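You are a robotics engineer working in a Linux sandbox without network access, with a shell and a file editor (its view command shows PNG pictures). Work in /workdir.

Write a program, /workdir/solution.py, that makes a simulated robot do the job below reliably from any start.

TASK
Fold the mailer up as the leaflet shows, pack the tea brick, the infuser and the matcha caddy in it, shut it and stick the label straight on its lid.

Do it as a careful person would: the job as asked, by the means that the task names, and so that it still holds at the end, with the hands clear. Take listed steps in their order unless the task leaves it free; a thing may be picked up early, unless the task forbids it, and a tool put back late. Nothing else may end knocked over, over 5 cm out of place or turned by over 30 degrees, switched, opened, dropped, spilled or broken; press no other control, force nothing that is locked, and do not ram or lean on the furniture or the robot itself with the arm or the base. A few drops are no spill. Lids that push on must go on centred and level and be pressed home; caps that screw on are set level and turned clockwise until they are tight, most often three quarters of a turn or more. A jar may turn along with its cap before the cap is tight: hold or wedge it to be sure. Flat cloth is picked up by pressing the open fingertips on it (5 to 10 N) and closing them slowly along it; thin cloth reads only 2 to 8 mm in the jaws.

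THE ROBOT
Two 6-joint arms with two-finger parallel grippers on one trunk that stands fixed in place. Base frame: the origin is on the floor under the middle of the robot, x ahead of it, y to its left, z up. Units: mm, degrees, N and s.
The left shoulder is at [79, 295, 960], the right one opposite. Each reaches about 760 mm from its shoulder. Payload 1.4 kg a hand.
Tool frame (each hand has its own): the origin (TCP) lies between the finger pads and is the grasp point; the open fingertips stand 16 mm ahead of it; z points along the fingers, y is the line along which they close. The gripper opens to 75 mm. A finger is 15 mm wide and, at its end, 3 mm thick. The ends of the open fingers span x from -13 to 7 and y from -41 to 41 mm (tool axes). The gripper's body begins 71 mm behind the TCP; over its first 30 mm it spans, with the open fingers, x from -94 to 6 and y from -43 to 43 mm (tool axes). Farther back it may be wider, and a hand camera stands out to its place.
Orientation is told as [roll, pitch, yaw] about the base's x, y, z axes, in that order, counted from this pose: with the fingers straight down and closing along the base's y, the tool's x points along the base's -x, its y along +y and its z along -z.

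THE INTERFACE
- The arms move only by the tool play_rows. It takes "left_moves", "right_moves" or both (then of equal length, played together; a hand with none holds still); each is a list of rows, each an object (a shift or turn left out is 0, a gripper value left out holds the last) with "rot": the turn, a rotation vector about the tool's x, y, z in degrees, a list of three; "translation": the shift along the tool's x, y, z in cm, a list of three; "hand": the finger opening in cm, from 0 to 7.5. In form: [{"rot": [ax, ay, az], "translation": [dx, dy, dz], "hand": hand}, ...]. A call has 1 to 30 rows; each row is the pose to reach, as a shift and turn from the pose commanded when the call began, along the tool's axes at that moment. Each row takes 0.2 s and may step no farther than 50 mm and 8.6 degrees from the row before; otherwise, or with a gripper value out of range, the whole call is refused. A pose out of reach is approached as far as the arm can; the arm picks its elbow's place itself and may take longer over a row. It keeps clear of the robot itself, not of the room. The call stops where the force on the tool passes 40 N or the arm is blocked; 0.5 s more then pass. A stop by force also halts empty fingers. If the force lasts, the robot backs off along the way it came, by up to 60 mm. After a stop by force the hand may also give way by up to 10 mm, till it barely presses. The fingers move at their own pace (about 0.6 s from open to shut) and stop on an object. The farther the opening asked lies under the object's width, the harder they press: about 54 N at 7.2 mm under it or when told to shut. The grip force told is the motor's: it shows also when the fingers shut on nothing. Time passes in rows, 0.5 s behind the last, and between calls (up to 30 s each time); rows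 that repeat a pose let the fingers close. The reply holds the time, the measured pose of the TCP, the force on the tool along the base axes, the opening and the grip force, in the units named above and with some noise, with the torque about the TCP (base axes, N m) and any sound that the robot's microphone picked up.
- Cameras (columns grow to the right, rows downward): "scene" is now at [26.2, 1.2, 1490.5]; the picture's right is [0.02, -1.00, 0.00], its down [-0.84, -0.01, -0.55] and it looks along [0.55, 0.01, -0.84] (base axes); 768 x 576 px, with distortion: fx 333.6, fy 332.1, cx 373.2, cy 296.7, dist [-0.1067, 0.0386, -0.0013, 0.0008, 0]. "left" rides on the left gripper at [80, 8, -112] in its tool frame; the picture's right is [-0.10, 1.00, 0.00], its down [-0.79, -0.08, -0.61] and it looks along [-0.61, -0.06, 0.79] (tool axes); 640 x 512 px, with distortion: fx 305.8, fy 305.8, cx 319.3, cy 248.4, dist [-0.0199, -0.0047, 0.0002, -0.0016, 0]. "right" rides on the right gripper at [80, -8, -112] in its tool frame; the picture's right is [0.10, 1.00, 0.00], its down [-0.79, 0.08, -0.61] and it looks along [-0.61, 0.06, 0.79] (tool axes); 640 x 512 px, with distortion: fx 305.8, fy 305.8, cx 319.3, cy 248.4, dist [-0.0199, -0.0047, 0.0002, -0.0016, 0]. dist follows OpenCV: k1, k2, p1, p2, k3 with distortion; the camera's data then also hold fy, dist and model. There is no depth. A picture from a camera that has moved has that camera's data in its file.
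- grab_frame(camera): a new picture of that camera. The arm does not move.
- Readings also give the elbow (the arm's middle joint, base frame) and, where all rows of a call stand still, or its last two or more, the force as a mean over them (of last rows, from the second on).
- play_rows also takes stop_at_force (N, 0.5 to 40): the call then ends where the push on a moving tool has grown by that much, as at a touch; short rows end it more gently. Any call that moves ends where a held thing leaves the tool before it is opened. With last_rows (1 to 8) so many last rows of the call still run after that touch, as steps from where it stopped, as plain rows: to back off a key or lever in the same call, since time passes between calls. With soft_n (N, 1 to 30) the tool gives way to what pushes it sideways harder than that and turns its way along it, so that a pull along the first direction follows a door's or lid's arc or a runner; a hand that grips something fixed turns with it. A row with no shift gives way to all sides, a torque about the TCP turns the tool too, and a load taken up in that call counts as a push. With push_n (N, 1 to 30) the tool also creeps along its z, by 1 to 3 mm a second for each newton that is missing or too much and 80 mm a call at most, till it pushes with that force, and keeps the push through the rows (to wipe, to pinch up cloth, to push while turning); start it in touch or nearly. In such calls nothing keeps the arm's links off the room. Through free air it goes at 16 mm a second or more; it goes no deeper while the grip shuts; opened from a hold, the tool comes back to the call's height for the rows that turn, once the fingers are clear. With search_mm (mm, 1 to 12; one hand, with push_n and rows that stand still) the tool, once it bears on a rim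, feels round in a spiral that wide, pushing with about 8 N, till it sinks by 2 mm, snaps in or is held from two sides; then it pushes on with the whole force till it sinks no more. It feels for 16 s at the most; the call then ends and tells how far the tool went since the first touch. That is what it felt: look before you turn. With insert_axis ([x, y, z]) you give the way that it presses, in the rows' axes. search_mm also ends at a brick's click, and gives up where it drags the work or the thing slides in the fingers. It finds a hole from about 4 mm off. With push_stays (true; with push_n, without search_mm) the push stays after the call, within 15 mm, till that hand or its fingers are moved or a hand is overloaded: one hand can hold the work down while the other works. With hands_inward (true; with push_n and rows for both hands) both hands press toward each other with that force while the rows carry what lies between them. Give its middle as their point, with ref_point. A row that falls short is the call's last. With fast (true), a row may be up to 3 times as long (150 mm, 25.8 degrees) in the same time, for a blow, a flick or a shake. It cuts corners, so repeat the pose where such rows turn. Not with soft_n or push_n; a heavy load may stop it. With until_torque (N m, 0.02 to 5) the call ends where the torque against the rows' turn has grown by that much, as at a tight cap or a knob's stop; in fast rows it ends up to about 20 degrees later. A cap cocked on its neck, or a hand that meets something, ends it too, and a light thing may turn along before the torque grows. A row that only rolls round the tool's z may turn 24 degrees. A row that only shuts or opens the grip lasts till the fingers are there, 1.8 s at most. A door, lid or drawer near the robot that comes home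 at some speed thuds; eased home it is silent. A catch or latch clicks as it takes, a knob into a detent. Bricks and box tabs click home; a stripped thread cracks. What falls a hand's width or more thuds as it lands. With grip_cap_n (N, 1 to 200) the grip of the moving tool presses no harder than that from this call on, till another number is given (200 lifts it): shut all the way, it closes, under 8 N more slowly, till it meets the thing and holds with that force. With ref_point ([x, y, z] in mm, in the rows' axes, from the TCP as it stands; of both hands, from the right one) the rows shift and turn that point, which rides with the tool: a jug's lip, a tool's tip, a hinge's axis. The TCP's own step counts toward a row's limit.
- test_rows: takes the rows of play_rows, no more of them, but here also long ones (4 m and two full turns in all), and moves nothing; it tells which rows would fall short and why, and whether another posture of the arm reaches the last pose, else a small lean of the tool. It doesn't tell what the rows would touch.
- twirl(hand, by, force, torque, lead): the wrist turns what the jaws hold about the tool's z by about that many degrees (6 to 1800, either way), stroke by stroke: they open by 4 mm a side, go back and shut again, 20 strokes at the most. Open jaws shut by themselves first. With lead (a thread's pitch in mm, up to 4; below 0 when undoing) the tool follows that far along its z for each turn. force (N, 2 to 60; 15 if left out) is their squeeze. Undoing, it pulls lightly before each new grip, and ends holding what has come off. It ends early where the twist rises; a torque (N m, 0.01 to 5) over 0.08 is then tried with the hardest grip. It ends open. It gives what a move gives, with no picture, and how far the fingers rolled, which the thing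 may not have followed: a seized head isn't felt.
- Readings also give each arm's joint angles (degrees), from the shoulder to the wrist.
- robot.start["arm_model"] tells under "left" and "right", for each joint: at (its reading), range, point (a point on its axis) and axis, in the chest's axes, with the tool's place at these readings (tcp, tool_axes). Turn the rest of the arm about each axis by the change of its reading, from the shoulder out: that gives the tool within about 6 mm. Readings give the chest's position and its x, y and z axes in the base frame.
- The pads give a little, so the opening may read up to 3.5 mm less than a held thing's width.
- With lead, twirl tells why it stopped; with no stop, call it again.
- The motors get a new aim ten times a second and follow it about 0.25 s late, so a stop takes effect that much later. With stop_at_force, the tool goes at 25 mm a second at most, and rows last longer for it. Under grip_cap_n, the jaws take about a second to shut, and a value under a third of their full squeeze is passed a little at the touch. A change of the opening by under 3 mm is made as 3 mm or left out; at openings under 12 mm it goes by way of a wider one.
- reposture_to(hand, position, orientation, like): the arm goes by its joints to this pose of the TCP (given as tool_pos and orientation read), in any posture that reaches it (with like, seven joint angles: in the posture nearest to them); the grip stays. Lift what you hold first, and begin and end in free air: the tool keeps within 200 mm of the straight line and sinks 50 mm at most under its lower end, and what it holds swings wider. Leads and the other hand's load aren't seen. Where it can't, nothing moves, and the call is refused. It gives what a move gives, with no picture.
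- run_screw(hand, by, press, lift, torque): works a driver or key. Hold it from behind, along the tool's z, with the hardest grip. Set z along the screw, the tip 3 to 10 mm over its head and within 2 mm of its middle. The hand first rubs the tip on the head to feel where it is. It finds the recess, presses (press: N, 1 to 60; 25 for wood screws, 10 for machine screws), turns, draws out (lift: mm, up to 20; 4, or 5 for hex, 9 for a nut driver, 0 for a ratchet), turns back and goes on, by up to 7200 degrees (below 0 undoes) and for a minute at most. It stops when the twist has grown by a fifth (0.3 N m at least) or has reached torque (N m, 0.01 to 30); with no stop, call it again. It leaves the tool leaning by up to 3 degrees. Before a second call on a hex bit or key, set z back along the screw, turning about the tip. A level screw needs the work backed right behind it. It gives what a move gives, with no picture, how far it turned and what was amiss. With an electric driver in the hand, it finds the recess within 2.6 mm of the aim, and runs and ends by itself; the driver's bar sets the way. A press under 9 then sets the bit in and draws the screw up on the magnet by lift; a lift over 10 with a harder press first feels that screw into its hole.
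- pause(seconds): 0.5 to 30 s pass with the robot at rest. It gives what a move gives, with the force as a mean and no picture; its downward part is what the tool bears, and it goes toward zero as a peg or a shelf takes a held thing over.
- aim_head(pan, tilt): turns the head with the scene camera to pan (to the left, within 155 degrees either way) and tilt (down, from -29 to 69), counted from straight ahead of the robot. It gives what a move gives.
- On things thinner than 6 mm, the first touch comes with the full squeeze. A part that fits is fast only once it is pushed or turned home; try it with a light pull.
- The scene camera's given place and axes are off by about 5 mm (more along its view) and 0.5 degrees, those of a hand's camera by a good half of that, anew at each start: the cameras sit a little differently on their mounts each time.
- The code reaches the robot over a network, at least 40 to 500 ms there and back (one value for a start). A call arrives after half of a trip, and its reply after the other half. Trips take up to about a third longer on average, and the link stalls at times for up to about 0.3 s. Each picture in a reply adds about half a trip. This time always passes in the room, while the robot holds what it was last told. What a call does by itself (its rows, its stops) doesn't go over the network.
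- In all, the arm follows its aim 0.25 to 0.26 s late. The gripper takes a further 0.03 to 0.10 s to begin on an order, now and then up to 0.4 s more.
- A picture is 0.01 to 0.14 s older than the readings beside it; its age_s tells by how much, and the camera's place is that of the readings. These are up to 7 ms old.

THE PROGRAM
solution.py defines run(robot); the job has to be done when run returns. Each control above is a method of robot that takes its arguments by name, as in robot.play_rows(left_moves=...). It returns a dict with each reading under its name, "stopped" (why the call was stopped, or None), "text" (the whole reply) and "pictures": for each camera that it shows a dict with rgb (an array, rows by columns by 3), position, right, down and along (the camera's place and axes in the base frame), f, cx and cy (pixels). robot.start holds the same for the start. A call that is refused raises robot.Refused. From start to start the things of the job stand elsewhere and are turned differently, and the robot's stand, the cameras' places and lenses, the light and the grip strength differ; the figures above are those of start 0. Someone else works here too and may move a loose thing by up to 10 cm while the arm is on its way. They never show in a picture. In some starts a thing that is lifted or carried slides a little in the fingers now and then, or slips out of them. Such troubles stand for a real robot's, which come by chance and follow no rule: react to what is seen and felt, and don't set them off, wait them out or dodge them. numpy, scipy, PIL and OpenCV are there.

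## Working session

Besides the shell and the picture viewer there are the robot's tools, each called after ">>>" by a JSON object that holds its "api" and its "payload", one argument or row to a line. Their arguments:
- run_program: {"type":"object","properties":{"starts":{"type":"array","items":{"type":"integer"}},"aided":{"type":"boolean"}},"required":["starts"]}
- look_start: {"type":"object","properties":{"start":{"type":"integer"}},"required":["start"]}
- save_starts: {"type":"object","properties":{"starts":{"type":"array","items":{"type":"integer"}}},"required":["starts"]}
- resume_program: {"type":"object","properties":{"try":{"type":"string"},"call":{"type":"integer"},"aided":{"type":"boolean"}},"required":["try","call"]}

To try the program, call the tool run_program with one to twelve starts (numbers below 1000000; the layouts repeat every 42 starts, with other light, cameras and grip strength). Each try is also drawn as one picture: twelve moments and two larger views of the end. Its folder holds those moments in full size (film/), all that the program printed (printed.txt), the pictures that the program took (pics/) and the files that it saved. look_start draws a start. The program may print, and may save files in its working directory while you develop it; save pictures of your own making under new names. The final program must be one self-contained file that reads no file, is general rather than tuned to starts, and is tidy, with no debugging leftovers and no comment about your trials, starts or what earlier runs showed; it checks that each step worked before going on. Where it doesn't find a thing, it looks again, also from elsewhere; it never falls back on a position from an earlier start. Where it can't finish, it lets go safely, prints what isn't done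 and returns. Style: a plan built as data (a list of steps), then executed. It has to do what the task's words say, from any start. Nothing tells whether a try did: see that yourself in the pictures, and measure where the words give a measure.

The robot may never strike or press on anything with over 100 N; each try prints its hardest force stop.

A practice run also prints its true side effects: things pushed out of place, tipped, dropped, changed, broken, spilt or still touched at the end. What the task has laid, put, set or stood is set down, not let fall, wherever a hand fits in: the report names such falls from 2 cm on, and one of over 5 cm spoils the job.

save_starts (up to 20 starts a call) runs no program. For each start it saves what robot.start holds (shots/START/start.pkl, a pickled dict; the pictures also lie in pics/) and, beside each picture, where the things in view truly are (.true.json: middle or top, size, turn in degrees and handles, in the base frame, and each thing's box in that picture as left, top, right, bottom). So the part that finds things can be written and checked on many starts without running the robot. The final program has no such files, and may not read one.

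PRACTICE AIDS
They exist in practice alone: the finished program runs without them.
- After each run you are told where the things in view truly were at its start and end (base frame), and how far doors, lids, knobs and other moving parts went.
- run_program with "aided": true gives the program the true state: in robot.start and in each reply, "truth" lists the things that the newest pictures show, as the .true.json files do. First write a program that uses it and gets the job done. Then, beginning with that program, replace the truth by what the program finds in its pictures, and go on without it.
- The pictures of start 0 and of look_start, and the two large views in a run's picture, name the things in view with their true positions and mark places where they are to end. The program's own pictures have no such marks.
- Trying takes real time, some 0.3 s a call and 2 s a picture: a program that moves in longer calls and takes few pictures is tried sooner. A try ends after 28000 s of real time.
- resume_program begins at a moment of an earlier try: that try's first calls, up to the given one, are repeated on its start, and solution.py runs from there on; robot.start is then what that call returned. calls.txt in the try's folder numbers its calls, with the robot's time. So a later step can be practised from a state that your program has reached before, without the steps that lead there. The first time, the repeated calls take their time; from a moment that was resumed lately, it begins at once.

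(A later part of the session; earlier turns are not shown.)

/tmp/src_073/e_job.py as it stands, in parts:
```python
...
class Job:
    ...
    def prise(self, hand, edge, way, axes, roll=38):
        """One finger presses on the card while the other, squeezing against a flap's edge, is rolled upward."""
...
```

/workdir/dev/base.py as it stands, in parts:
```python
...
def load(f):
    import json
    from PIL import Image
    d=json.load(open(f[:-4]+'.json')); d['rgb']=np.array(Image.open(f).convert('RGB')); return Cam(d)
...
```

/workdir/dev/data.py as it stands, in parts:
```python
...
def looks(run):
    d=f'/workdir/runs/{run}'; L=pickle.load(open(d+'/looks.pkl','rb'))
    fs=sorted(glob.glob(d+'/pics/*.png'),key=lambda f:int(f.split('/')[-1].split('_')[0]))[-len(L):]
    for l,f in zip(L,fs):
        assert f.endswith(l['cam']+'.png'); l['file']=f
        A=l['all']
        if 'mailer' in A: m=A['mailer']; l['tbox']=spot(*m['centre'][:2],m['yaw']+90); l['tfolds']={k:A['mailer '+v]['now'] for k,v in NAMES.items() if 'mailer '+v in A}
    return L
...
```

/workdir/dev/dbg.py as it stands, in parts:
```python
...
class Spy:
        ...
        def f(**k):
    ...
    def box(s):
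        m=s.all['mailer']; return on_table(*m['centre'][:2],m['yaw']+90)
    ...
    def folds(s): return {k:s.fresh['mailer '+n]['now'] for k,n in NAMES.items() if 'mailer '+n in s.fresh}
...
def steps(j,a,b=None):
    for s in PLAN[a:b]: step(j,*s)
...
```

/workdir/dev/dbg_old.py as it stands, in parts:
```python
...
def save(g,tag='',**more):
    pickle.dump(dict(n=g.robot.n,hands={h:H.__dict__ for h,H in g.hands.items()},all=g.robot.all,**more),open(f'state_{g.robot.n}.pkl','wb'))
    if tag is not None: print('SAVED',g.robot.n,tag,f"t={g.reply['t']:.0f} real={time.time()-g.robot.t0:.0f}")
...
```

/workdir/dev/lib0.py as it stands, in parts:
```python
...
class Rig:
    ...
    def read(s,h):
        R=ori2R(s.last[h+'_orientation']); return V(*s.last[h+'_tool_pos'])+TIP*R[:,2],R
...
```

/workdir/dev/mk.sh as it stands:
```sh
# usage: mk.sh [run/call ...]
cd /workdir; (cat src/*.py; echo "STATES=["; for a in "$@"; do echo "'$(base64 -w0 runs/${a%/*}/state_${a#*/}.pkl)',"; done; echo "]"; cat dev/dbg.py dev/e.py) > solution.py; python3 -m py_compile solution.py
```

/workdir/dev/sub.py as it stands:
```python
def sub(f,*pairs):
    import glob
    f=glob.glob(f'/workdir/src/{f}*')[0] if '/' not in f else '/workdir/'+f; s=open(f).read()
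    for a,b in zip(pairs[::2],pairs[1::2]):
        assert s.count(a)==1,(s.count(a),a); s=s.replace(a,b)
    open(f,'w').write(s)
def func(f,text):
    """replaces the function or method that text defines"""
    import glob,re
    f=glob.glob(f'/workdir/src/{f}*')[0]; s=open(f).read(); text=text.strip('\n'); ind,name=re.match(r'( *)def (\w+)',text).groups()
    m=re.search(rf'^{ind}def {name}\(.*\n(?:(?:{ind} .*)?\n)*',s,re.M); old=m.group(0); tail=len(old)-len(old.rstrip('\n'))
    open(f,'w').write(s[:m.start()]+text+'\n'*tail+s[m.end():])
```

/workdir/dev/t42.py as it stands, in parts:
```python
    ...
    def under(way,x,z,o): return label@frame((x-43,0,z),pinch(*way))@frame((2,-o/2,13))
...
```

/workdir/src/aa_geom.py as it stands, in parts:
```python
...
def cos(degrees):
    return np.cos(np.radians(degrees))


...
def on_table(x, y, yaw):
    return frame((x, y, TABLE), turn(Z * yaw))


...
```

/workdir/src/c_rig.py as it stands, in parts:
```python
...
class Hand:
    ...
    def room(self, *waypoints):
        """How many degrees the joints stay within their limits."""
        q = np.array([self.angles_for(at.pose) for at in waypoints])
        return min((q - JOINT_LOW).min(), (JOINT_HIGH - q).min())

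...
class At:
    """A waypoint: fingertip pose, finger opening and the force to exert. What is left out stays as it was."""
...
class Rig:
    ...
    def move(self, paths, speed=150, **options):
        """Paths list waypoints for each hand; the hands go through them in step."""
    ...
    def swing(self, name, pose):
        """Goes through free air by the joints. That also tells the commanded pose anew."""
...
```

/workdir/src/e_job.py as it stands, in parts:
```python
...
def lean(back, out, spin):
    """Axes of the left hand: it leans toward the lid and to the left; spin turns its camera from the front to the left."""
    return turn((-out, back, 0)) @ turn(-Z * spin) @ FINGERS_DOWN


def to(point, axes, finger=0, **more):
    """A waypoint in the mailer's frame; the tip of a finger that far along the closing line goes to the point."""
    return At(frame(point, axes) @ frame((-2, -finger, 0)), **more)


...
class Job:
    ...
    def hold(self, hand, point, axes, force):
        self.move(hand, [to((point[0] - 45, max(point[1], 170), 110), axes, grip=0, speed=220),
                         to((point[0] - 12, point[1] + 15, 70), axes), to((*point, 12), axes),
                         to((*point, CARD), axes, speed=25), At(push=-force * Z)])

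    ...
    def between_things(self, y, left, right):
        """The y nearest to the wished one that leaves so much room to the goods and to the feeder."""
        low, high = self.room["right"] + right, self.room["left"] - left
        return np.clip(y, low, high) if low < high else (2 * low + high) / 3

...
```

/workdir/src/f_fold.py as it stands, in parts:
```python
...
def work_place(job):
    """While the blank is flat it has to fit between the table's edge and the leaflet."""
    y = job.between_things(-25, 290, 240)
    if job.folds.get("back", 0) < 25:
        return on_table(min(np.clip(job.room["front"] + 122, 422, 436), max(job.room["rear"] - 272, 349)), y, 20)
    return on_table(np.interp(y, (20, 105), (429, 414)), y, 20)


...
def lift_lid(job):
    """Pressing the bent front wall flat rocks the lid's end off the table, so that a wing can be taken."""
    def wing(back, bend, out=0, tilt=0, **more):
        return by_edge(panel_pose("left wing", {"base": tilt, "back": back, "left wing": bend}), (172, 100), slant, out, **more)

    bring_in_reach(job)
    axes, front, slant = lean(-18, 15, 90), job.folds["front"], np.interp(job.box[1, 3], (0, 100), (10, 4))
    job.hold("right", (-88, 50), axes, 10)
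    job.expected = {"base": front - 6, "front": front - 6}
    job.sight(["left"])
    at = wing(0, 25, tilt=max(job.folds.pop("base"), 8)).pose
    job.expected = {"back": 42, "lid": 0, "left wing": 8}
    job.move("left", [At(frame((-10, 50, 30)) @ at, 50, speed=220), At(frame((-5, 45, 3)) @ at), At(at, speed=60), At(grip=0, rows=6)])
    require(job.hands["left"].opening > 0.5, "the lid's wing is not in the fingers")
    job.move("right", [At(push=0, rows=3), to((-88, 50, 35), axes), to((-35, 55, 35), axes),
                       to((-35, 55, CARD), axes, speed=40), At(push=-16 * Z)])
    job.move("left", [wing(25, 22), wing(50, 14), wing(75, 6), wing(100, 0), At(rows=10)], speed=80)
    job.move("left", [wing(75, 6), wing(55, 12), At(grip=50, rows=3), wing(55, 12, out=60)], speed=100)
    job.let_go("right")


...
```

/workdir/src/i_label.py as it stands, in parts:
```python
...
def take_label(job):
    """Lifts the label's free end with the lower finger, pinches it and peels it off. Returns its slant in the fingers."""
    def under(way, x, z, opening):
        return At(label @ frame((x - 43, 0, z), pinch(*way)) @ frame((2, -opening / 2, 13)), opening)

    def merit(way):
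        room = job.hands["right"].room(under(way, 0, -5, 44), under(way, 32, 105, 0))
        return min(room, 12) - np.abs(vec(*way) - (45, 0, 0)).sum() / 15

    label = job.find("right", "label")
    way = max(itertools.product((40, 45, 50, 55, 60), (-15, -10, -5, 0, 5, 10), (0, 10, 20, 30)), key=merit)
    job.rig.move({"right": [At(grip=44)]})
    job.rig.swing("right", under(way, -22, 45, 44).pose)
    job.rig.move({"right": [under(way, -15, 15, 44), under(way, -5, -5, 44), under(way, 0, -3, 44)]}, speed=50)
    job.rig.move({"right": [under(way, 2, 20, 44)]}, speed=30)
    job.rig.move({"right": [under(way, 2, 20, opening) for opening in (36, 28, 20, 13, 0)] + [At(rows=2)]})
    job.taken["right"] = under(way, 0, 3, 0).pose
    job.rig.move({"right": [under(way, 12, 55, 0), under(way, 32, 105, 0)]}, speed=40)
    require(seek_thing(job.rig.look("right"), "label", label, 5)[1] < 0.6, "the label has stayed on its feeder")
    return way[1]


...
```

>>> {"api": "run_program", "payload": {
  "starts": [45,3,56,60],
  "aided": true
}}

```text
start 45: the program ran to its end; ended at 69 s after 43 calls; force stops 0; side effects: to label is still touched; picture: runs/105_start45/film.png
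truly, at the start (base frame, mm): mailer middle [284.0, -55.0, 741.0], turned -71.0 degrees; tea brick middle [408.0, 301.0, 755.0], turned 76.0 degrees; mailer inside top [288.0, -53.0, 743.0], turned -71.0 degrees; infuser middle [328.0, 322.0, 757.0], turned 72.0 degrees; matcha caddy middle [482.0, 268.0, 757.0], turned 72.0 degrees; label middle [299.0, -394.0, 815.0], turned -84.0 degrees; order tray middle [402.0, 298.0, 744.0], turned 72.0 degrees; mailer left back ear middle [324.0, 80.0, 741.0], turned to 0.0 degrees (shut 90.0, open 0.0); mailer left inner wall middle [224.0, 117.0, 741.0], turned to 0.0 degrees (shut 90.0, open 0.0); mailer left lid wing middle [407.0, 96.0, 741.0], turned to 0.0 degrees (shut 90.0, open 0.0); mailer front wall middle [206.0, -82.0, 741.0], turned to 0.0 degrees (shut 90.0, open 0.0); mailer left wall top middle [234.0, 89.0, 741.0], turned to 0.0 degrees (shut 90.0, open 0.0); mailer back wall middle [363.0, -27.0, 741.0], turned to -0.0 degrees (shut 90.0, open 0.0); mailer left outer wall middle [244.0, 60.0, 741.0], turned to -0.0 degrees (shut 90.0, open 0.0); mailer right outer wall middle [324.0, -169.0, 741.0], turned to -0.0 degrees (shut 90.0, open 0.0); mailer right front ear middle [245.0, -189.0, 741.0], turned to -0.0 degrees (shut 90.0, open 0.0)
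truly, at the end (base frame, mm): mailer middle [384.0, -27.0, 742.0], turned -70.0 degrees; tea brick middle [408.0, 301.0, 755.0], turned 76.0 degrees; mailer inside top [388.0, -26.0, 743.0], turned -70.0 degrees; infuser middle [328.0, 322.0, 757.0], turned 72.0 degrees; matcha caddy middle [482.0, 268.0, 757.0], turned 72.0 degrees; label middle [307.0, -392.0, 876.0], turned -102.0 degrees; label feeder middle [339.0, -390.0, 777.0], turned -84.0 degrees; mailer right front ear middle [346.0, -162.0, 742.0], turned to 0.0 degrees (shut 90.0, open 0.0); mailer right inner wall middle [446.0, -199.0, 742.0], turned to 0.0 degrees (shut 90.0, open 0.0); order tray middle [402.0, 298.0, 744.0], turned 72.0 degrees; mailer right wall top middle [436.0, -170.0, 742.0], turned to 0.0 degrees (shut 90.0, open 0.0); mailer right outer wall middle [425.0, -141.0, 742.0], turned to 0.0 degrees (shut 90.0, open 0.0); mailer front wall middle [306.0, -55.0, 742.0], turned to -0.0 degrees (shut 90.0, open 0.0); mailer right back ear middle [500.0, -107.0, 741.0], turned to -0.0 degrees (shut 90.0, open 0.0); mailer left inner wall middle [322.0, 144.0, 742.0], turned to 0.0 degrees (shut 90.0, open 0.0); mailer left wall top middle [333.0, 116.0, 742.0], turned to 0.0 degrees (shut 90.0, open 0.0)
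truly, parts that move: mailer left back ear turns from 90 (shut) to 0 (open) degrees: 0 at the start, 0 to 0 on the way, 0 at the end; mailer left inner wall turns from 90 (shut) to 0 (open) degrees: 0 at the start, 0 to 0 on the way, 0 at the end; mailer left lid wing turns from 90 (shut) to 0 (open) degrees: 0 at the start, 0 to 0.1 on the way, 0.1 at the end; mailer front wall turns from 90 (shut) to 0 (open) degrees: 0 at the start, 0 to 0 on the way, -0 at the end; mailer left wall top turns from 90 (shut) to 0 (open) degrees: 0 at the start, 0 to 0 on the way, 0 at the end; mailer back wall turns from 90 (shut) to 0 (open) degrees: -0 at the start, -0 to -0 on the way, 0 at the end; mailer left outer wall turns from 90 (shut) to 0 (open) degrees: -0 at the start, -0 to -0 on the way, 0 at the end; mailer right outer wall turns from 90 (shut) to 0 (open) degrees: -0 at the start, -0 to -0 on the way, 0 at the end

start 3: the program ran to its end; ended at 61 s after 43 calls; force stops 0; side effects: to label is still touched; picture: runs/105_start3/film.png
truly, at the start (base frame, mm): mailer middle [284.0, -55.0, 741.0], turned -71.0 degrees; tea brick middle [408.0, 300.0, 755.0], turned 76.0 degrees; mailer inside top [288.0, -54.0, 743.0], turned -71.0 degrees; infuser middle [328.0, 322.0, 757.0], turned 72.0 degrees; matcha caddy middle [482.0, 267.0, 757.0], turned 72.0 degrees; label middle [299.0, -394.0, 815.0], turned -84.0 degrees; mailer right outer wall middle [324.0, -169.0, 741.0], turned to -0.0 degrees (shut 90.0, open 0.0); mailer right wall top middle [334.0, -198.0, 741.0], turned to 0.0 degrees (shut 90.0, open 0.0); mailer right back ear middle [399.0, -136.0, 741.0], turned to 0.0 degrees (shut 90.0, open 0.0); mailer right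 front ear middle [245.0, -190.0, 741.0], turned to -0.0 degrees (shut 90.0, open 0.0); mailer back wall middle [363.0, -27.0, 741.0], turned to -0.0 degrees (shut 90.0, open 0.0); mailer front wall middle [206.0, -82.0, 741.0], turned to 0.0 degrees (shut 90.0, open 0.0); mailer right inner wall middle [344.0, -227.0, 741.0], turned to 0.0 degrees (shut 90.0, open 0.0); mailer right lid wing middle [474.0, -97.0, 741.0], turned to 0.0 degrees (shut 90.0, open 0.0); mailer lid middle [439.0, -1.0, 741.0], turned to -0.0 degrees (shut 90.0, open 0.0); mailer left outer wall middle [244.0, 59.0, 741.0], turned to -0.0 degrees (shut 90.0, open 0.0)
truly, at the end (base frame, mm): mailer middle [374.0, -31.0, 742.0], turned -68.0 degrees; tea brick middle [408.0, 300.0, 755.0], turned 76.0 degrees; mailer inside top [377.0, -30.0, 743.0], turned -68.0 degrees; infuser middle [328.0, 322.0, 757.0], turned 72.0 degrees; matcha caddy middle [482.0, 267.0, 757.0], turned 72.0 degrees; label middle [305.0, -391.0, 876.0], turned -102.0 degrees; label feeder middle [339.0, -390.0, 777.0], turned -84.0 degrees; mailer right front ear middle [340.0, -167.0, 742.0], turned to 0.0 degrees (shut 90.0, open 0.0); mailer right inner wall middle [441.0, -200.0, 742.0], turned to -0.0 degrees (shut 90.0, open 0.0); order tray middle [402.0, 298.0, 744.0], turned 72.0 degrees; mailer right wall top middle [429.0, -172.0, 742.0], turned to 0.0 degrees (shut 90.0, open 0.0); mailer right outer wall middle [418.0, -144.0, 742.0], turned to 0.0 degrees (shut 90.0, open 0.0); mailer front wall middle [297.0, -61.0, 742.0], turned to -0.0 degrees (shut 90.0, open 0.0); mailer right back ear middle [492.0, -107.0, 741.0], turned to -0.0 degrees (shut 90.0, open 0.0); mailer left inner wall middle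 [307.0, 138.0, 742.0], turned to -0.0 degrees (shut 90.0, open 0.0); mailer left wall top middle [318.0, 110.0, 742.0], turned to -0.0 degrees (shut 90.0, open 0.0)
truly, parts that move: mailer right outer wall turns from 90 (shut) to 0 (open) degrees: -0 at the start, -0 to -0 on the way, 0 at the end; mailer right wall top turns from 90 (shut) to 0 (open) degrees: 0 at the start, 0 to 0 on the way, 0 at the end; mailer right back ear turns from 90 (shut) to 0 (open) degrees: 0 at the start, 0 to 0 on the way, -0 at the end; mailer right front ear turns from 90 (shut) to 0 (open) degrees: -0 at the start, -0 to -0 on the way, 0 at the end; mailer back wall turns from 90 (shut) to 0 (open) degrees: -0 at the start, -0 to -0 on the way, -0 at the end; mailer front wall turns from 90 (shut) to 0 (open) degrees: 0 at the start, 0 to 0 on the way, -0 at the end; mailer right inner wall turns from 90 (shut) to 0 (open) degrees: 0 at the start, 0 to 0 on the way, -0 at the end; mailer right lid wing turns from 90 (shut) to 0 (open) degrees: 0 at the start, 0 to 0.1 on the way, 0.1 at the end

start 56: the program ran to its end; ended at 69 s after 43 calls; force stops 0; side effects: to label is still touched; picture: runs/105_start56/film.png
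truly, at the start (base frame, mm): mailer middle [350.0, -131.0, 741.0], turned -89.0 degrees; tea brick middle [367.0, 269.0, 755.0], turned -49.0 degrees; mailer inside top [354.0, -131.0, 743.0], turned -89.0 degrees; infuser middle [431.0, 322.0, 757.0], turned -53.0 degrees; matcha caddy middle [298.0, 228.0, 757.0], turned -53.0 degrees; label middle [356.0, -416.0, 815.0], turned -95.0 degrees; mailer right outer wall middle [351.0, -252.0, 741.0], turned to -0.0 degrees (shut 90.0, open 0.0); mailer back wall middle [433.0, -130.0, 741.0], turned to -0.0 degrees (shut 90.0, open 0.0); mailer front wall middle [267.0, -132.0, 741.0], turned to 0.0 degrees (shut 90.0, open 0.0); mailer right back ear middle [432.0, -245.0, 741.0], turned to 0.0 degrees (shut 90.0, open 0.0); mailer right wall top middle [351.0, -283.0, 741.0], turned to 0.0 degrees (shut 90.0, open 0.0); mailer right front ear middle [269.0, -246.0, 741.0], turned to -0.0 degrees (shut 90.0, open 0.0); mailer right inner wall middle [351.0, -313.0, 741.0], turned to 0.0 degrees (shut 90.0, open 0.0); mailer lid middle [514.0, -130.0, 741.0], turned to -0.0 degrees (shut 90.0, open 0.0); mailer left outer wall middle [348.0, -10.0, 741.0], turned to -0.0 degrees (shut 90.0, open 0.0); mailer right lid wing middle [516.0, -232.0, 741.0], turned to 0.0 degrees (shut 90.0, open 0.0)
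truly, at the end (base frame, mm): mailer middle [390.0, -68.0, 742.0], turned -71.0 degrees; tea brick middle [367.0, 269.0, 755.0], turned -49.0 degrees; mailer inside top [393.0, -66.0, 743.0], turned -71.0 degrees; infuser middle [431.0, 322.0, 757.0], turned -53.0 degrees; matcha caddy middle [298.0, 228.0, 757.0], turned -53.0 degrees; label middle [369.0, -418.0, 884.0], turned -94.0 degrees; label feeder middle [396.0, -419.0, 777.0], turned -95.0 degrees; mailer right inner wall middle [449.0, -240.0, 742.0], turned to -0.0 degrees (shut 90.0, open 0.0); mailer right front ear middle [350.0, -202.0, 742.0], turned to 0.0 degrees (shut 90.0, open 0.0); mailer right wall top middle [440.0, -211.0, 742.0], turned to -0.0 degrees (shut 90.0, open 0.0); mailer right outer wall middle [429.0, -182.0, 742.0], turned to 0.0 degrees (shut 90.0, open 0.0); order tray middle [369.0, 275.0, 744.0], turned -53.0 degrees; mailer right back ear middle [504.0, -149.0, 742.0], turned to 0.0 degrees (shut 90.0, open 0.0); mailer front wall middle [312.0, -95.0, 742.0], turned to 0.0 degrees (shut 90.0, open 0.0); mailer right lid wing middle [580.0, -110.0, 742.0], turned to 0.1 degrees (shut 90.0, open 0.0); mailer back wall middle [468.0, -40.0, 742.0], turned to 0.0 degrees (shut 90.0, open 0.0)
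truly, parts that move: mailer right outer wall turns from 90 (shut) to 0 (open) degrees: -0 at the start, -0 to -0 on the way, 0 at the end; mailer back wall turns from 90 (shut) to 0 (open) degrees: -0 at the start, -0 to -0 on the way, 0 at the end; mailer front wall turns from 90 (shut) to 0 (open) degrees: 0 at the start, 0 to 0 on the way, 0 at the end; mailer right back ear turns from 90 (shut) to 0 (open) degrees: 0 at the start, 0 to 0 on the way, 0 at the end; mailer right wall top turns from 90 (shut) to 0 (open) degrees: 0 at the start, 0 to 0 on the way, -0 at the end; mailer right front ear turns from 90 (shut) to 0 (open) degrees: -0 at the start, -0 to -0 on the way, 0 at the end; mailer right inner wall turns from 90 (shut) to 0 (open) degrees: 0 at the start, 0 to 0 on the way, -0 at the end; mailer lid turns from 90 (shut) to 0 (open) degrees: -0 at the start, -0 to -0 on the way, 0 at the end

start 60: the program ran to its end; ended at 76 s after 43 calls; force stops 0; side effects: to label is still touched; picture: runs/105_start60/film.png
truly, at the start (base frame, mm): mailer middle [313.0, 32.0, 741.0], turned -82.0 degrees; tea brick middle [408.0, 429.0, 755.0], turned 157.0 degrees; mailer inside top [317.0, 32.0, 743.0], turned -82.0 degrees; infuser middle [374.0, 353.0, 757.0], turned 153.0 degrees; matcha caddy middle [452.0, 496.0, 757.0], turned 153.0 degrees; label middle [359.0, -304.0, 815.0], turned -88.0 degrees; mailer front wall middle [231.0, 20.0, 741.0], turned to 0.0 degrees (shut 90.0, open 0.0); mailer right front ear middle [247.0, -93.0, 741.0], turned to -0.0 degrees (shut 90.0, open 0.0); mailer right outer wall middle [329.0, -88.0, 741.0], turned to -0.0 degrees (shut 90.0, open 0.0); mailer right wall top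 middle [333.0, -119.0, 741.0], turned to 0.0 degrees (shut 90.0, open 0.0); mailer back wall middle [395.0, 43.0, 741.0], turned to -0.0 degrees (shut 90.0, open 0.0); mailer right back ear middle [409.0, -70.0, 741.0], turned to 0.0 degrees (shut 90.0, open 0.0); mailer left front ear middle [216.0, 134.0, 741.0], turned to -0.0 degrees (shut 90.0, open 0.0); mailer right inner wall middle [338.0, -149.0, 741.0], turned to 0.0 degrees (shut 90.0, open 0.0); mailer left outer wall middle [296.0, 151.0, 741.0], turned to -0.0 degrees (shut 90.0, open 0.0); order tray middle [409.0, 423.0, 744.0], turned 153.0 degrees
truly, at the end (base frame, mm): mailer middle [345.0, 6.0, 742.0], turned -72.0 degrees; tea brick middle [408.0, 429.0, 755.0], turned 157.0 degrees; mailer inside top [349.0, 7.0, 743.0], turned -72.0 degrees; infuser middle [374.0, 353.0, 757.0], turned 153.0 degrees; matcha caddy middle [452.0, 496.0, 757.0], turned 153.0 degrees; label middle [367.0, -303.0, 880.0], turned -88.0 degrees; label feeder middle [399.0, -303.0, 777.0], turned -88.0 degrees; mailer right inner wall middle [402.0, -167.0, 742.0], turned to -0.0 degrees (shut 90.0, open 0.0); mailer right wall top middle [392.0, -138.0, 742.0], turned to -0.0 degrees (shut 90.0, open 0.0); mailer right front ear middle [303.0, -128.0, 742.0], turned to 0.0 degrees (shut 90.0, open 0.0); order tray middle [409.0, 423.0, 744.0], turned 153.0 degrees; mailer right outer wall middle [383.0, -109.0, 742.0], turned to 0.0 degrees (shut 90.0, open 0.0); mailer right back ear middle [458.0, -77.0, 742.0], turned to 0.0 degrees (shut 90.0, open 0.0); mailer front wall middle [267.0, -20.0, 742.0], turned to -0.0 degrees (shut 90.0, open 0.0); mailer right lid wing middle [534.0, -39.0, 742.0], turned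 to 0.1 degrees (shut 90.0, open 0.0); mailer left inner wall middle [288.0, 179.0, 742.0], turned to -0.0 degrees (shut 90.0, open 0.0)
truly, parts that move: mailer front wall turns from 90 (shut) to 0 (open) degrees: 0 at the start, 0 to 0 on the way, -0 at the end; mailer right front ear turns from 90 (shut) to 0 (open) degrees: -0 at the start, -0 to -0 on the way, 0 at the end; mailer right outer wall turns from 90 (shut) to 0 (open) degrees: -0 at the start, -0 to -0 on the way, 0 at the end; mailer right wall top turns from 90 (shut) to 0 (open) degrees: 0 at the start, 0 to 0 on the way, -0 at the end; mailer back wall turns from 90 (shut) to 0 (open) degrees: -0 at the start, -0 to -0 on the way, 0 at the end; mailer right back ear turns from 90 (shut) to 0 (open) degrees: 0 at the start, 0 to 0 on the way, 0 at the end; mailer left front ear turns from 90 (shut) to 0 (open) degrees: -0 at the start, -0 to -0 on the way, 0 at the end; mailer right inner wall turns from 90 (shut) to 0 (open) degrees: 0 at the start, 0 to 0 on the way, -0 at the end
```

```bash
cd /workdir; sed -n '/label$/,$p' runs/105_start45/log.txt | cut -c1-140; head -20 dev/mont.py
```

```text
[28] label
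     30 find r(-207,-319,176)d(-1,-1,1)F(1,-3,2)g75.0  box(2,6,0)
  31 seek label 0.93 d(0,1,-1) at(-205,-316,75,-14,0)
     33 take_label r(-206,-318,176)d(-1,-1,1)F(1,-2,1)g43.9  box(2,6,0)
     36 take_label r(-228,-317,66)d(-3,2,-4)F(-2,-1,-2)g43.9  box(2,6,0)
     38 take_label r(-224,-320,94)d(0,-1,1)F(-1,-1,-3)g43.9  box(2,6,0)
     40 take_label r(-228,-311,91)d(11,-4,8)F(2,-2,1)g3.1  box(2,6,0)
     42 take_label r(-212,-315,165)d(-2,0,-3)F(-2,2,-2)g0.1  box(2,6,0)
  43 seek label 0.02 d(-29,20,-16) at(-197,-317,136,-32,66)
[43] t=68 END
import sys
from PIL import Image, ImageDraw
# usage: mont.py cols width [crop=l,t,r,b] files...
cols=int(sys.argv[1]); w=int(sys.argv[2]); fs=sys.argv[3:]; crop=None
if fs[0].startswith('crop='): crop=tuple(map(int,fs[0][5:].split(','))); fs=fs[1:]
ims=[]
for f in fs:
    a=Image.open(f).convert('RGB')
    if a.size==(640,512): a=a.rotate(180).crop((0,100,640,512))
    elif crop: a=a.crop(crop)
    a=a.resize((w,int(a.size[1]*w/a.size[0])),Image.LANCZOS); ImageDraw.Draw(a).text((3,3),f.split('/')[-1][:-4],fill=(255,255,0)); ims.append(a)
h=max(a.size[1] for a in ims)
im=Image.new('RGB',(cols*w,h*((len(ims)+cols-1)//cols)))
for i,a in enumerate(ims): im.paste(a,((i%cols)*w,(i//cols)*h))
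im.save('/tmp/a.png')
```

```bash
cd /workdir; cat > dev/z.py <<'E'
# z.py cols width l,t,r,b run/call ...  : crops of raw pictures
import sys,pickle,glob
from PIL import Image,ImageDraw
cols,w=int(sys.argv[1]),int(sys.argv[2]); crop=tuple(map(int,sys.argv[3].split(','))); ims=[]
for x in sys.argv[4:]:
    run,cs=x.split('/'); d=f'/workdir/runs/{run}'; L=pickle.load(open(d+'/looks.pkl','rb'))
    fs=sorted(glob.glob(d+'/pics/*.png'),key=lambda f:int(f.split('/')[-1].split('_')[0]))[-len(L):]; M={l['n']:f for l,f in zip(L,fs)}
    for c in cs.split(','):
        a=Image.open(M[int(c)]).convert('RGB').crop(crop); a=a.resize((w,a.size[1]*w//a.size[0]),Image.LANCZOS); ImageDraw.Draw(a).text((3,3),run+'/'+c,fill=(255,255,0)); ims.append(a)
h=ims[0].size[1]; im=Image.new('RGB',(cols*w,h*((len(ims)+cols-1)//cols)))
for i,a in enumerate(ims): im.paste(a,((i%cols)*w,(i//cols)*h))
im.save('/tmp/a.png')
E
python3 dev/z.py 4 290 190,170,450,370 105_start45/36,38,40,42 105_start60/36,38,40,42; for r in 3 56 60; do grep " 40 take" runs/105_start$r/log.txt; done
```

```text
     40 take_label r(-228,-304,92)d(9,-4,8)F(3,-2,3)g0.1  box(-4,-1,0)
     40 take_label r(-172,-307,91)d(6,-2,7)F(4,0,0)g0.3  box(9,-1,0)
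     40 take_label r(-108,-295,91)d(10,-3,8)F(4,-2,0)g0.2  box(-4,-5,0)
```

View /tmp/a.png

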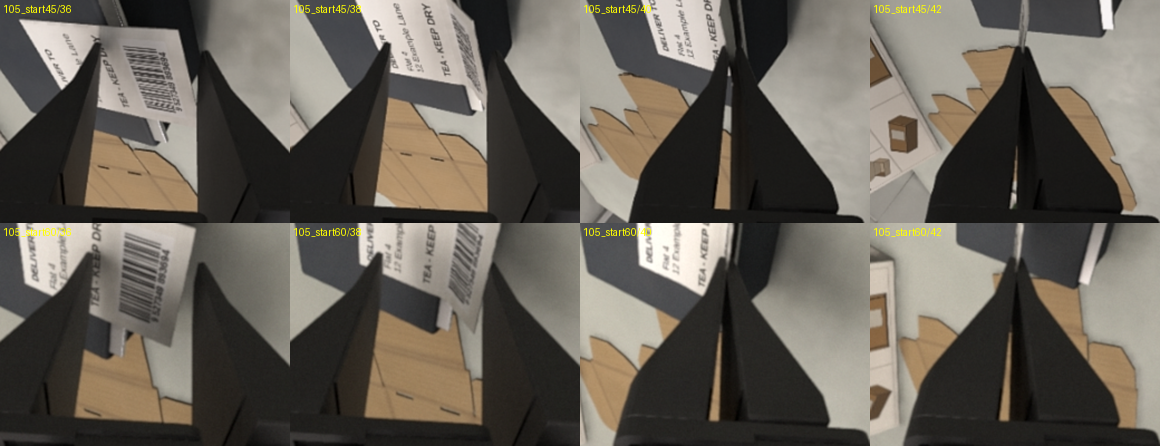

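```bash
cd /workdir; for d in runs/104_* runs/105_*; do echo $d $(grep "take_label r" $d/trace.txt | head -5 | tail -3 | sed 's/.*take_label //'); done; sed -n 35,42p runs/105_start45/calls.txt; sed -n '/label$/,$p' runs/105_start3/log.txt | cut -c1-140
```

```text
runs/104_start43 r(37,-363,102)d(1,2,1)F(-1,0,-2)g44 r(23,-363,88)d(2,1,2)F(0,0,2)g0 r(50,-364,171)d(0,1,1)F(-1,1,-5)g0
runs/104_start44 r(102,-397,101)d(1,1,0)F(0,0,-3)g44 r(87,-395,88)d(2,0,2)F(0,0,3)g0 r(115,-399,170)d(-1,1,-1)F(-1,1,-2)g0
runs/104_start45 r(-117,-435,94)d(-1,-2,1)F(-2,-1,-3)g44 r(-136,-426,83)d(-1,2,0)F(4,-1,0)g0 r(-107,-426,165)d(-2,-1,-3)F(-3,0,-3)g0
runs/104_start46 r(43,-394,102)d(1,-1,2)F(-1,0,0)g44 r(27,-392,85)d(1,2,0)F(1,0,3)g0 r(52,-378,171)d(0,0,1)F(1,-1,-2)g0
runs/104_start48 r(-49,-261,102)d(0,1,1)F(-1,-1,-4)g44 r(-61,-263,88)d(4,-3,3)F(2,-2,2)g0 r(-35,-262,172)d(0,1,1)F(-3,-2,-3)g0
runs/104_start49 r(105,-272,100)d(-1,1,-1)F(-1,-1,-4)g44 r(93,-269,88)d(2,-2,2)F(2,-1,2)g0 r(118,-278,171)d(0,1,0)F(-2,0,-2)g0
runs/104_start55 r(2,-343,103)d(1,-1,1)F(-1,-1,-6)g44 r(-12,-346,87)d(1,1,1)F(1,1,4)g0 r(15,-338,172)d(0,0,1)F(0,-1,-3)g0
runs/104_start59 r(-24,-451,102)d(-1,0,1)F(0,0,-3)g45 r(-35,-448,88)d(3,0,2)F(1,1,4)g0 r(-9,-447,173)d(-1,-1,2)F(0,-1,-4)g0
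runs/104_start60
runs/104_start61 r(-43,-398,104)d(1,0,2)F(0,1,-3)g44 r(-55,-395,88)d(2,-4,2)F(0,-2,4)g0 r(-31,-405,173)d(0,1,2)F(0,0,-3)g0
runs/105_start3 r(-223,-313,94)d(-1,-1,1)F(-1,0,-4)g44 r(-228,-304,92)d(9,-4,8)F(3,-2,3)g0 r(-211,-307,165)d(-2,1,-3)F(-2,-1,-2)g0
runs/105_start45 r(-224,-320,94)d(0,-1,1)F(-1,-1,-3)g44 r(-228,-311,91)d(11,-4,8)F(2,-2,1)g3 r(-212,-315,165)d(-2,0,-3)F(-2,2,-2)g0
runs/105_start56 r(-162,-314,99)d(-1,-1,2)F(-1,0,-3)g44 r(-172,-307,91)d(6,-2,7)F(4,0,0)g0 r(-152,-316,170)d(-1,1,1)F(-4,1,-3)g0
runs/105_start60 r(-100,-297,97)d(0,1,2)F(0,0,-2)g44 r(-108,-295,91)d(10,-3,8)F(4,-2,0)g0 r(-89,-300,166)d(0,1,-3)F(-3,1,-2)g0
35 60.2 s play_rows
36 60.4 s grab_frame
37 62.1 s play_rows
38 62.3 s grab_frame
39 64.7 s play_rows
40 64.9 s grab_frame
41 68.2 s play_rows
42 68.5 s grab_frame
[28] label
     30 find r(-205,-312,175)d(-1,0,0)F(1,-3,2)g75.0  box(-4,-1,0)
  31 seek label 0.90 d(2,1,0) at(-206,-308,75,-16,0)
     33 take_label r(-206,-311,175)d(-2,1,0)F(2,-2,2)g43.9  box(-4,-1,0)
     36 take_label r(-226,-309,67)d(-2,2,-3)F(-2,2,-3)g43.9  box(-4,-1,0)
     38 take_label r(-223,-313,94)d(-1,-1,1)F(-1,0,-4)g43.9  box(-4,-1,0)
     40 take_label r(-228,-304,92)d(9,-4,8)F(3,-2,3)g0.1  box(-4,-1,0)
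     42 take_label r(-211,-307,165)d(-2,1,-3)F(-2,-1,-2)g0.1  box(-4,-1,0)
  43 seek label 0.01 d(-25,17,-16) at(-199,-308,136,-34,67)
[43] t=61 END
```

```bash
cd /workdir; cut -c1-170 runs/103_start18/log.txt | head -30; grep -h "out of reach" runs/104_*/log.txt runs/103_*/log.txt -c; grep -n "out of reach" runs/104_start{43,44,46,48,49,55,59,61}/log.txt | cut -c1-200;  python3 dev/z.py 3 400 190,100,590,450 104_start60/46,55,62
```

```text
[0] t=0 survey
[5] t=4 bring_in_reach
  10 sight (77) (322,8,19) d(1,2,0)  
[10] t=18 calibrate left
  28 sight (76) (322,8,19) d(1,2,0)  
[28] t=44 calibrate right
  46 sight (76) (322,8,19) d(1,2,0)  
[46] t=75 prise_front
   NOTE 47 ["left hand out of reach, approached as far as the arm can: row 18 (row 18: the arm would meet the robot's body; short by 12.0 mm and 2.0 degrees)"]
   NOTE 49 ["left hand out of reach, approached as far as the arm can: row 1 (row 1: the arm would meet the robot's body; short by 16.0 mm and 3.0 degrees)"]
   NOTE 51 ["left hand out of reach, approached as far as the arm can: row 1 (row 1: the arm would meet the robot's body; short by 26.0 mm and 5.0 degrees)"]
TROUBLE 52 [('prise_front', 'job.move("left", [At(frame(60 * Z) @ start.pose, 75, speed=2')]
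     55 after l(-75,31,4)d(0,0,0)F(-1,0,0)g74.4 r(-200,-436,198)d(-1,0,-2)F(-2,3,-2)g74.7  box(-1,-2,0)
Trouble trying to prise the front wall off the table: a pose is out of reach
  65 sight (76,88,87) (322,7,19) d(1,1,0) f=-0 
[65] t=102 prise_front
   NOTE 66 ["left hand out of reach, approached as far as the arm can: row 12 (row 12: the arm would meet the robot's body; short by 13.0 mm and 2.0 degrees)"]
   NOTE 68 ["left hand out of reach, approached as far as the arm can: row 1 (row 1: the arm would meet the robot's body; short by 18.0 mm and 3.0 degrees)"]
   NOTE 70 ["left hand out of reach, approached as far as the arm can: row 1 (row 1: the arm would meet the robot's body; short by 32.0 mm and 5.0 degrees)"]
TROUBLE 71 [('prise_front', 'job.move("left", [At(frame(60 * Z) @ start.pose, 75, speed=2')]
     74 after l(-76,32,4)d(0,0,0)F(-1,2,1)g74.4 r(10,-213,125)d(1,0,-1)F(-4,1,-1)g74.7  box(-1,-1,0)
Trouble trying to prise the front wall off the table: a pose is out of reach
   NOTE 78 ["left hand out of reach, approached as far as the arm can: row 2 (row 2: the arm would meet the robot's body; short by 4.0 mm and 0.0 degrees)"]
   REFUSED reposture_to it found no way there; nothing moved
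  85 sight (77,87,88) (322,7,19) d(1,1,0) f=0 
[85] t=127 prise_front
   NOTE 86 ["left hand out of reach, approached as far as the arm can: row 12 (row 12: the arm would meet the robot's body; short by 11.0 mm and 2.0 degrees)"]
   NOTE 88 ["left hand out of reach, approached as far as the arm can: row 1 (row 1: the arm would meet the robot's body; short by 18.0 mm and 3.0 degrees)"]
   NOTE 90 ["left hand out of reach, approached as far as the arm can: row 1 (row 1: the arm would meet the robot's body; short by 30.0 mm and 5.0 degrees)"]
TROUBLE 91 [('prise_front', 'job.move("left", [At(frame(60 * Z) @ start.pose, 75, speed=2')]
0
0
4
0
0
0
0
1
8
1
0
0
0
0
1
14
1
0
0
0
0
0
runs/104_start59/log.txt:11:   NOTE 58 ["right hand out of reach, approached as far as the arm can: row 19 (row 19: the arm would meet the robot's body; short by 6.0 mm and 1.0 degrees)"]
runs/104_start61/log.txt:11:   NOTE 58 ["right hand out of reach, approached as far as the arm can: row 17 (row 17: the arm would meet the robot's body; short by 7.0 mm and 1.0 degrees)"]
```

View /tmp/a.png

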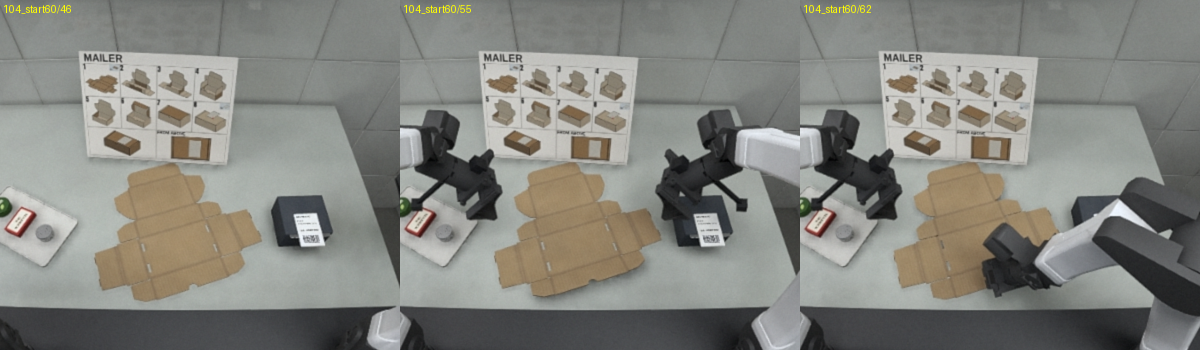

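```bash
cd /workdir; cat dev/sub.py; python3 - <<'E'
exec(open('/workdir/dev/sub.py').read())
sub('f_', '''    if job.folds.get("back", 0) < 25:
        return on_table(min(np.clip(job.room["front"] + 122, 422, 436), max(job.room["rear"] - 272, 349)), y, 20)
    return on_table(np.interp(y, (20, 105), (429, 414)), y, 20)
''','''    if job.folds.get("back", 0) >= 25:
        return on_table(np.interp(y, (20, 105), (429, 414)), y, 20)
    x = min(np.clip(job.room["front"] + 122, 422, 436), job.room["rear"] - 272)
    return on_table(x, y, 20 if job.folds.get("front", 0) > 14 else np.interp(x, (320, 355), (2, 20)))
''',
'''    job.hold("right", (-88, 50), axes, 10)
''','''    upright = lean(np.interp(job.box[0, 3], (325, 400), (6, -18)), 15, 90)
    job.hold("right", (-88, 50), upright, 10)
''','to((-88, 50, 35), axes)','to((-88, 50, 35), upright)')
sub('i_','''    job.rig.move({"right": [At(grip=44)]})
    job.rig.swing("right", under(way, -22, 45, 44).pose)
    job.rig.move({"right": [under(way, -15, 15, 44), under(way, -5, -5, 44), under(way, 0, -3, 44)]}, speed=50)
    job.rig.move({"right": [under(way, 2, 20, 44)]}, speed=30)
    job.rig.move({"right": [under(way, 2, 20, opening) for opening in (36, 28, 20, 13, 0)] + [At(rows=2)]})
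''','''    wide = 32 / cos(way[0]) / cos(way[2])
    job.rig.move({"right": [At(grip=wide)]})
    job.rig.swing("right", under(way, -22, 45, wide).pose)
    job.rig.move({"right": [under(way, -15, 15, wide), under(way, -5, -5, wide), under(way, 0, -3, wide)]}, speed=50)
    job.rig.move({"right": [under(way, 2, 20, wide)]}, speed=30)
    job.rig.move({"right": [under(way, 2, 20, opening) for opening in np.linspace(wide, 13, 7)[1:]] + [At(grip=0, rows=3)]}, speed=12)
''')
E
python3 dev/dry.py 1 8 18 19 17 12 3 8; python3 dev/dry.py 20 21
```

```text
def sub(f,*pairs):
    import glob
    f=glob.glob(f'/workdir/src/{f}*')[0] if '/' not in f else '/workdir/'+f; s=open(f).read()
    for a,b in zip(pairs[::2],pairs[1::2]):
        assert s.count(a)==1,(s.count(a),a); s=s.replace(a,b)
    open(f,'w').write(s)
def func(f,text):
    """replaces the function or method that text defines"""
    import glob,re
    f=glob.glob(f'/workdir/src/{f}*')[0]; s=open(f).read(); text=text.strip('\n'); ind,name=re.match(r'( *)def (\w+)',text).groups()
    m=re.search(rf'^{ind}def {name}\(.*\n(?:(?:{ind} .*)?\n)*',s,re.M); old=m.group(0); tail=len(old)-len(old.rstrip('\n'))
    open(f,'w').write(s[:m.start()]+text+'\n'*tail+s[m.end():])
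1 bring_in_reach 12s
2 nop 0s
3 nop 0s
4 prise_front 23s
     prise_front:106 l strain4 13@8 12@18 
     prise_front:106 l strain5 12@3 12@17 11@12 11@19 
5 lift_lid 41s
     lift_lid:129 l J4 4@18 5@19 
6 crease_front 44s
     hold:84 r stretch 22@8 
     crease_front:150 r stretch 22@8 
     crease_front:151 r stretch 22@8 
     let_go:89 r stretch 22@8 
7 crease_back 40s
     crease_back:166 l strain4 22@3 22@17 22@19 21@12 21@18 18@8 
     crease_back:167 l strain4 16@3 16@12 16@17 16@18 16@19 14@8 
20 stick_label 38s
```

```bash
cd /workdir; sed -i 's/if v<8:/if v<(30 if key[2]=="plate" else 8):/' dev/dry.py; python3 dev/dry.py 1 8 18 19 17 12 | grep -E "plate"; cp src/f_fold.py /tmp/f.py; sed -i 's/(6, -18)/(-18, -18)/; s/(2, 20))/(20, 20))/' src/f_fold.py; echo OLD; python3 dev/dry.py 1 8 18 19 17 12| grep -E "plate"; cp /tmp/f.py src/f_fold.py
```

```text
     prise_front:103 l plate 11@18 23@19 
     prise_front:104 l plate 23@18 
     prise_front:105 l plate 26@18 
     slide_blank:57 l plate 21@18 
     crease_front:148 l plate 18@17 18@19 19@12 19@18 
OLD
     prise_front:103 l plate 6@18 22@19 
     prise_front:104 l plate 17@18 
     prise_front:105 l plate 20@18 
     prise_front:106 l plate 26@18 
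     hold:84 r plate -8@18 8@19 24@17 
     lift_lid:127 r plate -8@18 8@19 24@17 
     slide_blank:57 l plate 21@18 
     crease_front:148 l plate 18@17 18@19 19@12 19@18 
```

```bash
cd /workdir; python3 - <<'E'
exec(open('/workdir/dev/sub.py').read())
func('f_', '''
def work_place(job):
    """While the blank is flat it has to fit between the table's edge and the leaflet, and leave the hand room to prise."""
    x, y = min(np.clip(job.room["front"] + 122, 422, 436), job.room["rear"] - 272), job.between_things(-25, 290, 240)
    if job.folds.get("back", 0) >= 25:
        return on_table(np.interp(y, (20, 105), (429, 414)), y, 20)
    if job.folds.get("front", 0) >= 15:
        return on_table(x, y, 20)
    return on_table(max(x, 350), y, np.interp(x, (315, 343), (35, 20)))
''')
E
python3 dev/dry.py 1 6 18 19 17 12;  cat > dev/e.py <<'E'
ATTEMPTS=3
def go(j): steps(j,0,7)
E
sh dev/mk.sh; for s in 46 48; do grep -A12 -m1 "prise_front l" runs/104_start$s/trace.txt | head -6 | cut -c1-150; done; for s in 43 44 55; do grep "prise_front l" runs/104_start$s/trace.txt | head -4 | cut -c1-150; done
```

```text
1 bring_in_reach 13s
2 nop 0s
3 nop 0s
4 prise_front 23s
     prise_front:104 l plate 25@18 29@19 
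     prise_front:105 l plate 25@18 
     prise_front:106 l plate 28@18 
     prise_front:107 l strain5 12@17 12@18 12@19 11@12 
5 lift_lid 41s
     lift_lid:130 l J4 4@18 5@19 
52 prise_front l(-78,32,-1)d(-2,4,-3)P(0,0,-16)e5F(-2,-2,17)g75
53 prise_front l(-77,32,-1)d(-5,4,-3)P(0,0,-16)e5F(-4,-1,18)g71
54 prise_front l(-79,33,-2)d(-6,5,-5)P(0,0,-23)e7F(-3,-2,22)g71
   STOPPED left (30,42,-65,-2,29,-3) (15,29,-36,33,-23,18)
57 prise_front l(-70,34,22)d(0,0,0)F(-3,2,1)g52
61 carry_out>guarded>withdraw l(-70,34,22)d(0,0,0)F(-3,2,1)g52 r(-285,-420,200)d(0,0,0)F(1,0,0)g75
47 prise_front l(-77,31,2)d(-1,3,-1)P(0,0,-16)e4F(1,0,20)g75
48 prise_front l(-76,31,2)d(-4,3,-1)P(0,0,-16)e4F(-4,1,19)g71
49 prise_front l(-77,32,1)d(-4,4,-1)P(0,0,-21)e5F(-5,0,23)g71
   STOPPED left (43,20,-44,-8,26,-4) (16,28,-36,32,-21,21)
52 prise_front l(-70,32,25)d(1,-1,-1)F(1,0,-1)g60
56 carry_out>guarded>withdraw l(-70,33,25)d(0,0,-1)F(1,-2,-1)g51 r(-295,-500,199)d(0,0,0)F(0,0,1)g74
52 prise_front l(-78,32,-1)d(-3,3,-4)P(0,0,-16)e5F(-2,0,17)g74
53 prise_front l(-78,31,-1)d(-5,3,-4)P(0,0,-16)e5F(-4,2,17)g71
54 prise_front l(-80,34,-4)d(-8,6,-6)P(0,0,-23)e7F(-3,-1,23)g71
55 prise_front l(-70,32,13)d(-8,4,-8)P(0,0,-23)e12F(-2,-4,22)g50
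52 prise_front l(-76,31,1)d(0,3,-2)P(0,0,-16)e6F(-1,1,18)g75
53 prise_front l(-76,31,1)d(-4,3,-2)P(0,0,-16)e6F(-3,2,17)g70
54 prise_front l(-76,31,0)d(-4,3,-3)P(0,0,-23)e7F(-5,2,24)g70
55 prise_front l(-65,30,19)d(-3,2,-2)P(0,0,-23)e11F(-5,3,26)g62
52 prise_front l(-78,34,2)d(-2,6,-1)P(0,0,-16)e5F(-2,0,20)g74
53 prise_front l(-78,34,1)d(-5,6,-1)P(0,0,-16)e5F(-5,3,19)g67
54 prise_front l(-78,34,1)d(-5,6,-1)P(0,0,-21)e6F(-4,1,23)g67
55 prise_front l(-72,33,18)d(-10,5,-3)P(0,0,-21)e13F(-5,0,20)g53
```

```bash
cd /workdir; for s in 43 44 45 46 48 49 55 59 61; do echo $s $(sh dev/tk 104_start$s 14 | grep -o " l=[0-9/]* t=[0-9/?]*\| l=[0-9]* " | tr -d '\n'); done; sed -n '/^\[142\]/,/^\[194\]/p' runs/104_start45/log.txt | cut -c1-160
```

```text
43 l=43 t=60 l=43 t=61 l=58 t=105 l=66 t=106 l=74 t=104 l=74 t=105 l=74 t=104 l=73 t=100 l=73 t=100 l=76/73 t=100 l=92 t=90/88
44 l=43 t=60 l=43 t=60 l=58 t=104 l=66 t=106 l=74 t=105 l=74 t=105 l=74 t=104 l=73 t=100 l=73 t=100 l=75/73 t=100 l=94/92 t=90/88
45 l=43 t=60 l=43 t=60 l=60 t=106 l=67 t=108 l=76 t=105 l=76 t=105 l=75 t=102 l=74 t=100 l=74 t=100 l=76 t=100 l=94/92 t=90/88
46 l=44 t=60 l=44 t=60 l=60 t=103 l=68 t=104 l=75 t=104 l=75 t=104 l=75 t=103 l=74 t=100 l=74 t=100 l=76/74 t=89/100/94 l=94/92 t=90/88/94
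48 l=43 t=59 l=43 t=60 l=59 t=106 l=66 t=108 l=75 t=105 l=75 t=105 l=74 t=103 l=74 t=100 l=74 t=100 l=75/74 t=100 l=95/92 t=90/88
49 l=43 t=59 l=43 t=60 l=59 t=104 l=66 t=105 l=74 t=104 l=74 t=104 l=74 t=103 l=73 t=100 l=73 t=100 l=75/73 t=101 l=94/92 t=90/88
55 l=43 t=60 l=44 t=60 l=58 t=105 l=66 t=107 l=75 t=106 l=75 t=106 l=75 t=105 l=73 t=100 l=73 t=100 l=76/73 t=100 l=92 t=90/88
59 l=44 t=60 l=44 t=61 l=58 t=109 l=66 t=112 l=76 t=108 l=76 t=108 l=76 t=107 l=73 t=100 l=73 t=100 l=75/73 t=101 l=97/92 t=90/88
61 l=43 t=58 l=43 t=58 l=59 t=104 l=66 t=105 l=75 t=105 l=75 t=105 l=74 t=103 l=73 t=100 l=73 t=100 l=75/73 t=90/100 l=91 t=90/88
[142] t=325 fold_side right
  147 sight (72,94) (398,61,-2) d(-1,-3,0) rbe=-33? l=-0 lw=6 lo=88/90 
  156 sight (74,92) (400,61,-2) d(0,-4,-1) rbe=89? rfe=88 l=0 lw=6? lo=87/90 
  173 sight (80,84,93) (400,61,-1) d(-1,-5,0) ro=51 rt=56/53 ri=67 rbe=89 rfe=88? l=-0 lw=7 lo=91 
[173] t=406 fold_side right
  178 sight (72,96) (399,61,-2) d(0,-3,0) ro=50? rt=57/52 ri=68/66 rbe=89? rfe=90 l=1 lw=8? lo=91 
  181 sight (72,90) (398,60,-2) d(-1,-4,0) rbe=88? rfe=88 ro=51? rt=58/52 ri=67 l=1 lw=8? lo=91/90 
   NOTE 186 ['heard: click, click']
  194 sight (80,89,97) (398,59,-2) d(-2,-5,0) ro=90 l=1 lw=7 lo=91 
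[194] t=449 lean_lid_back
```

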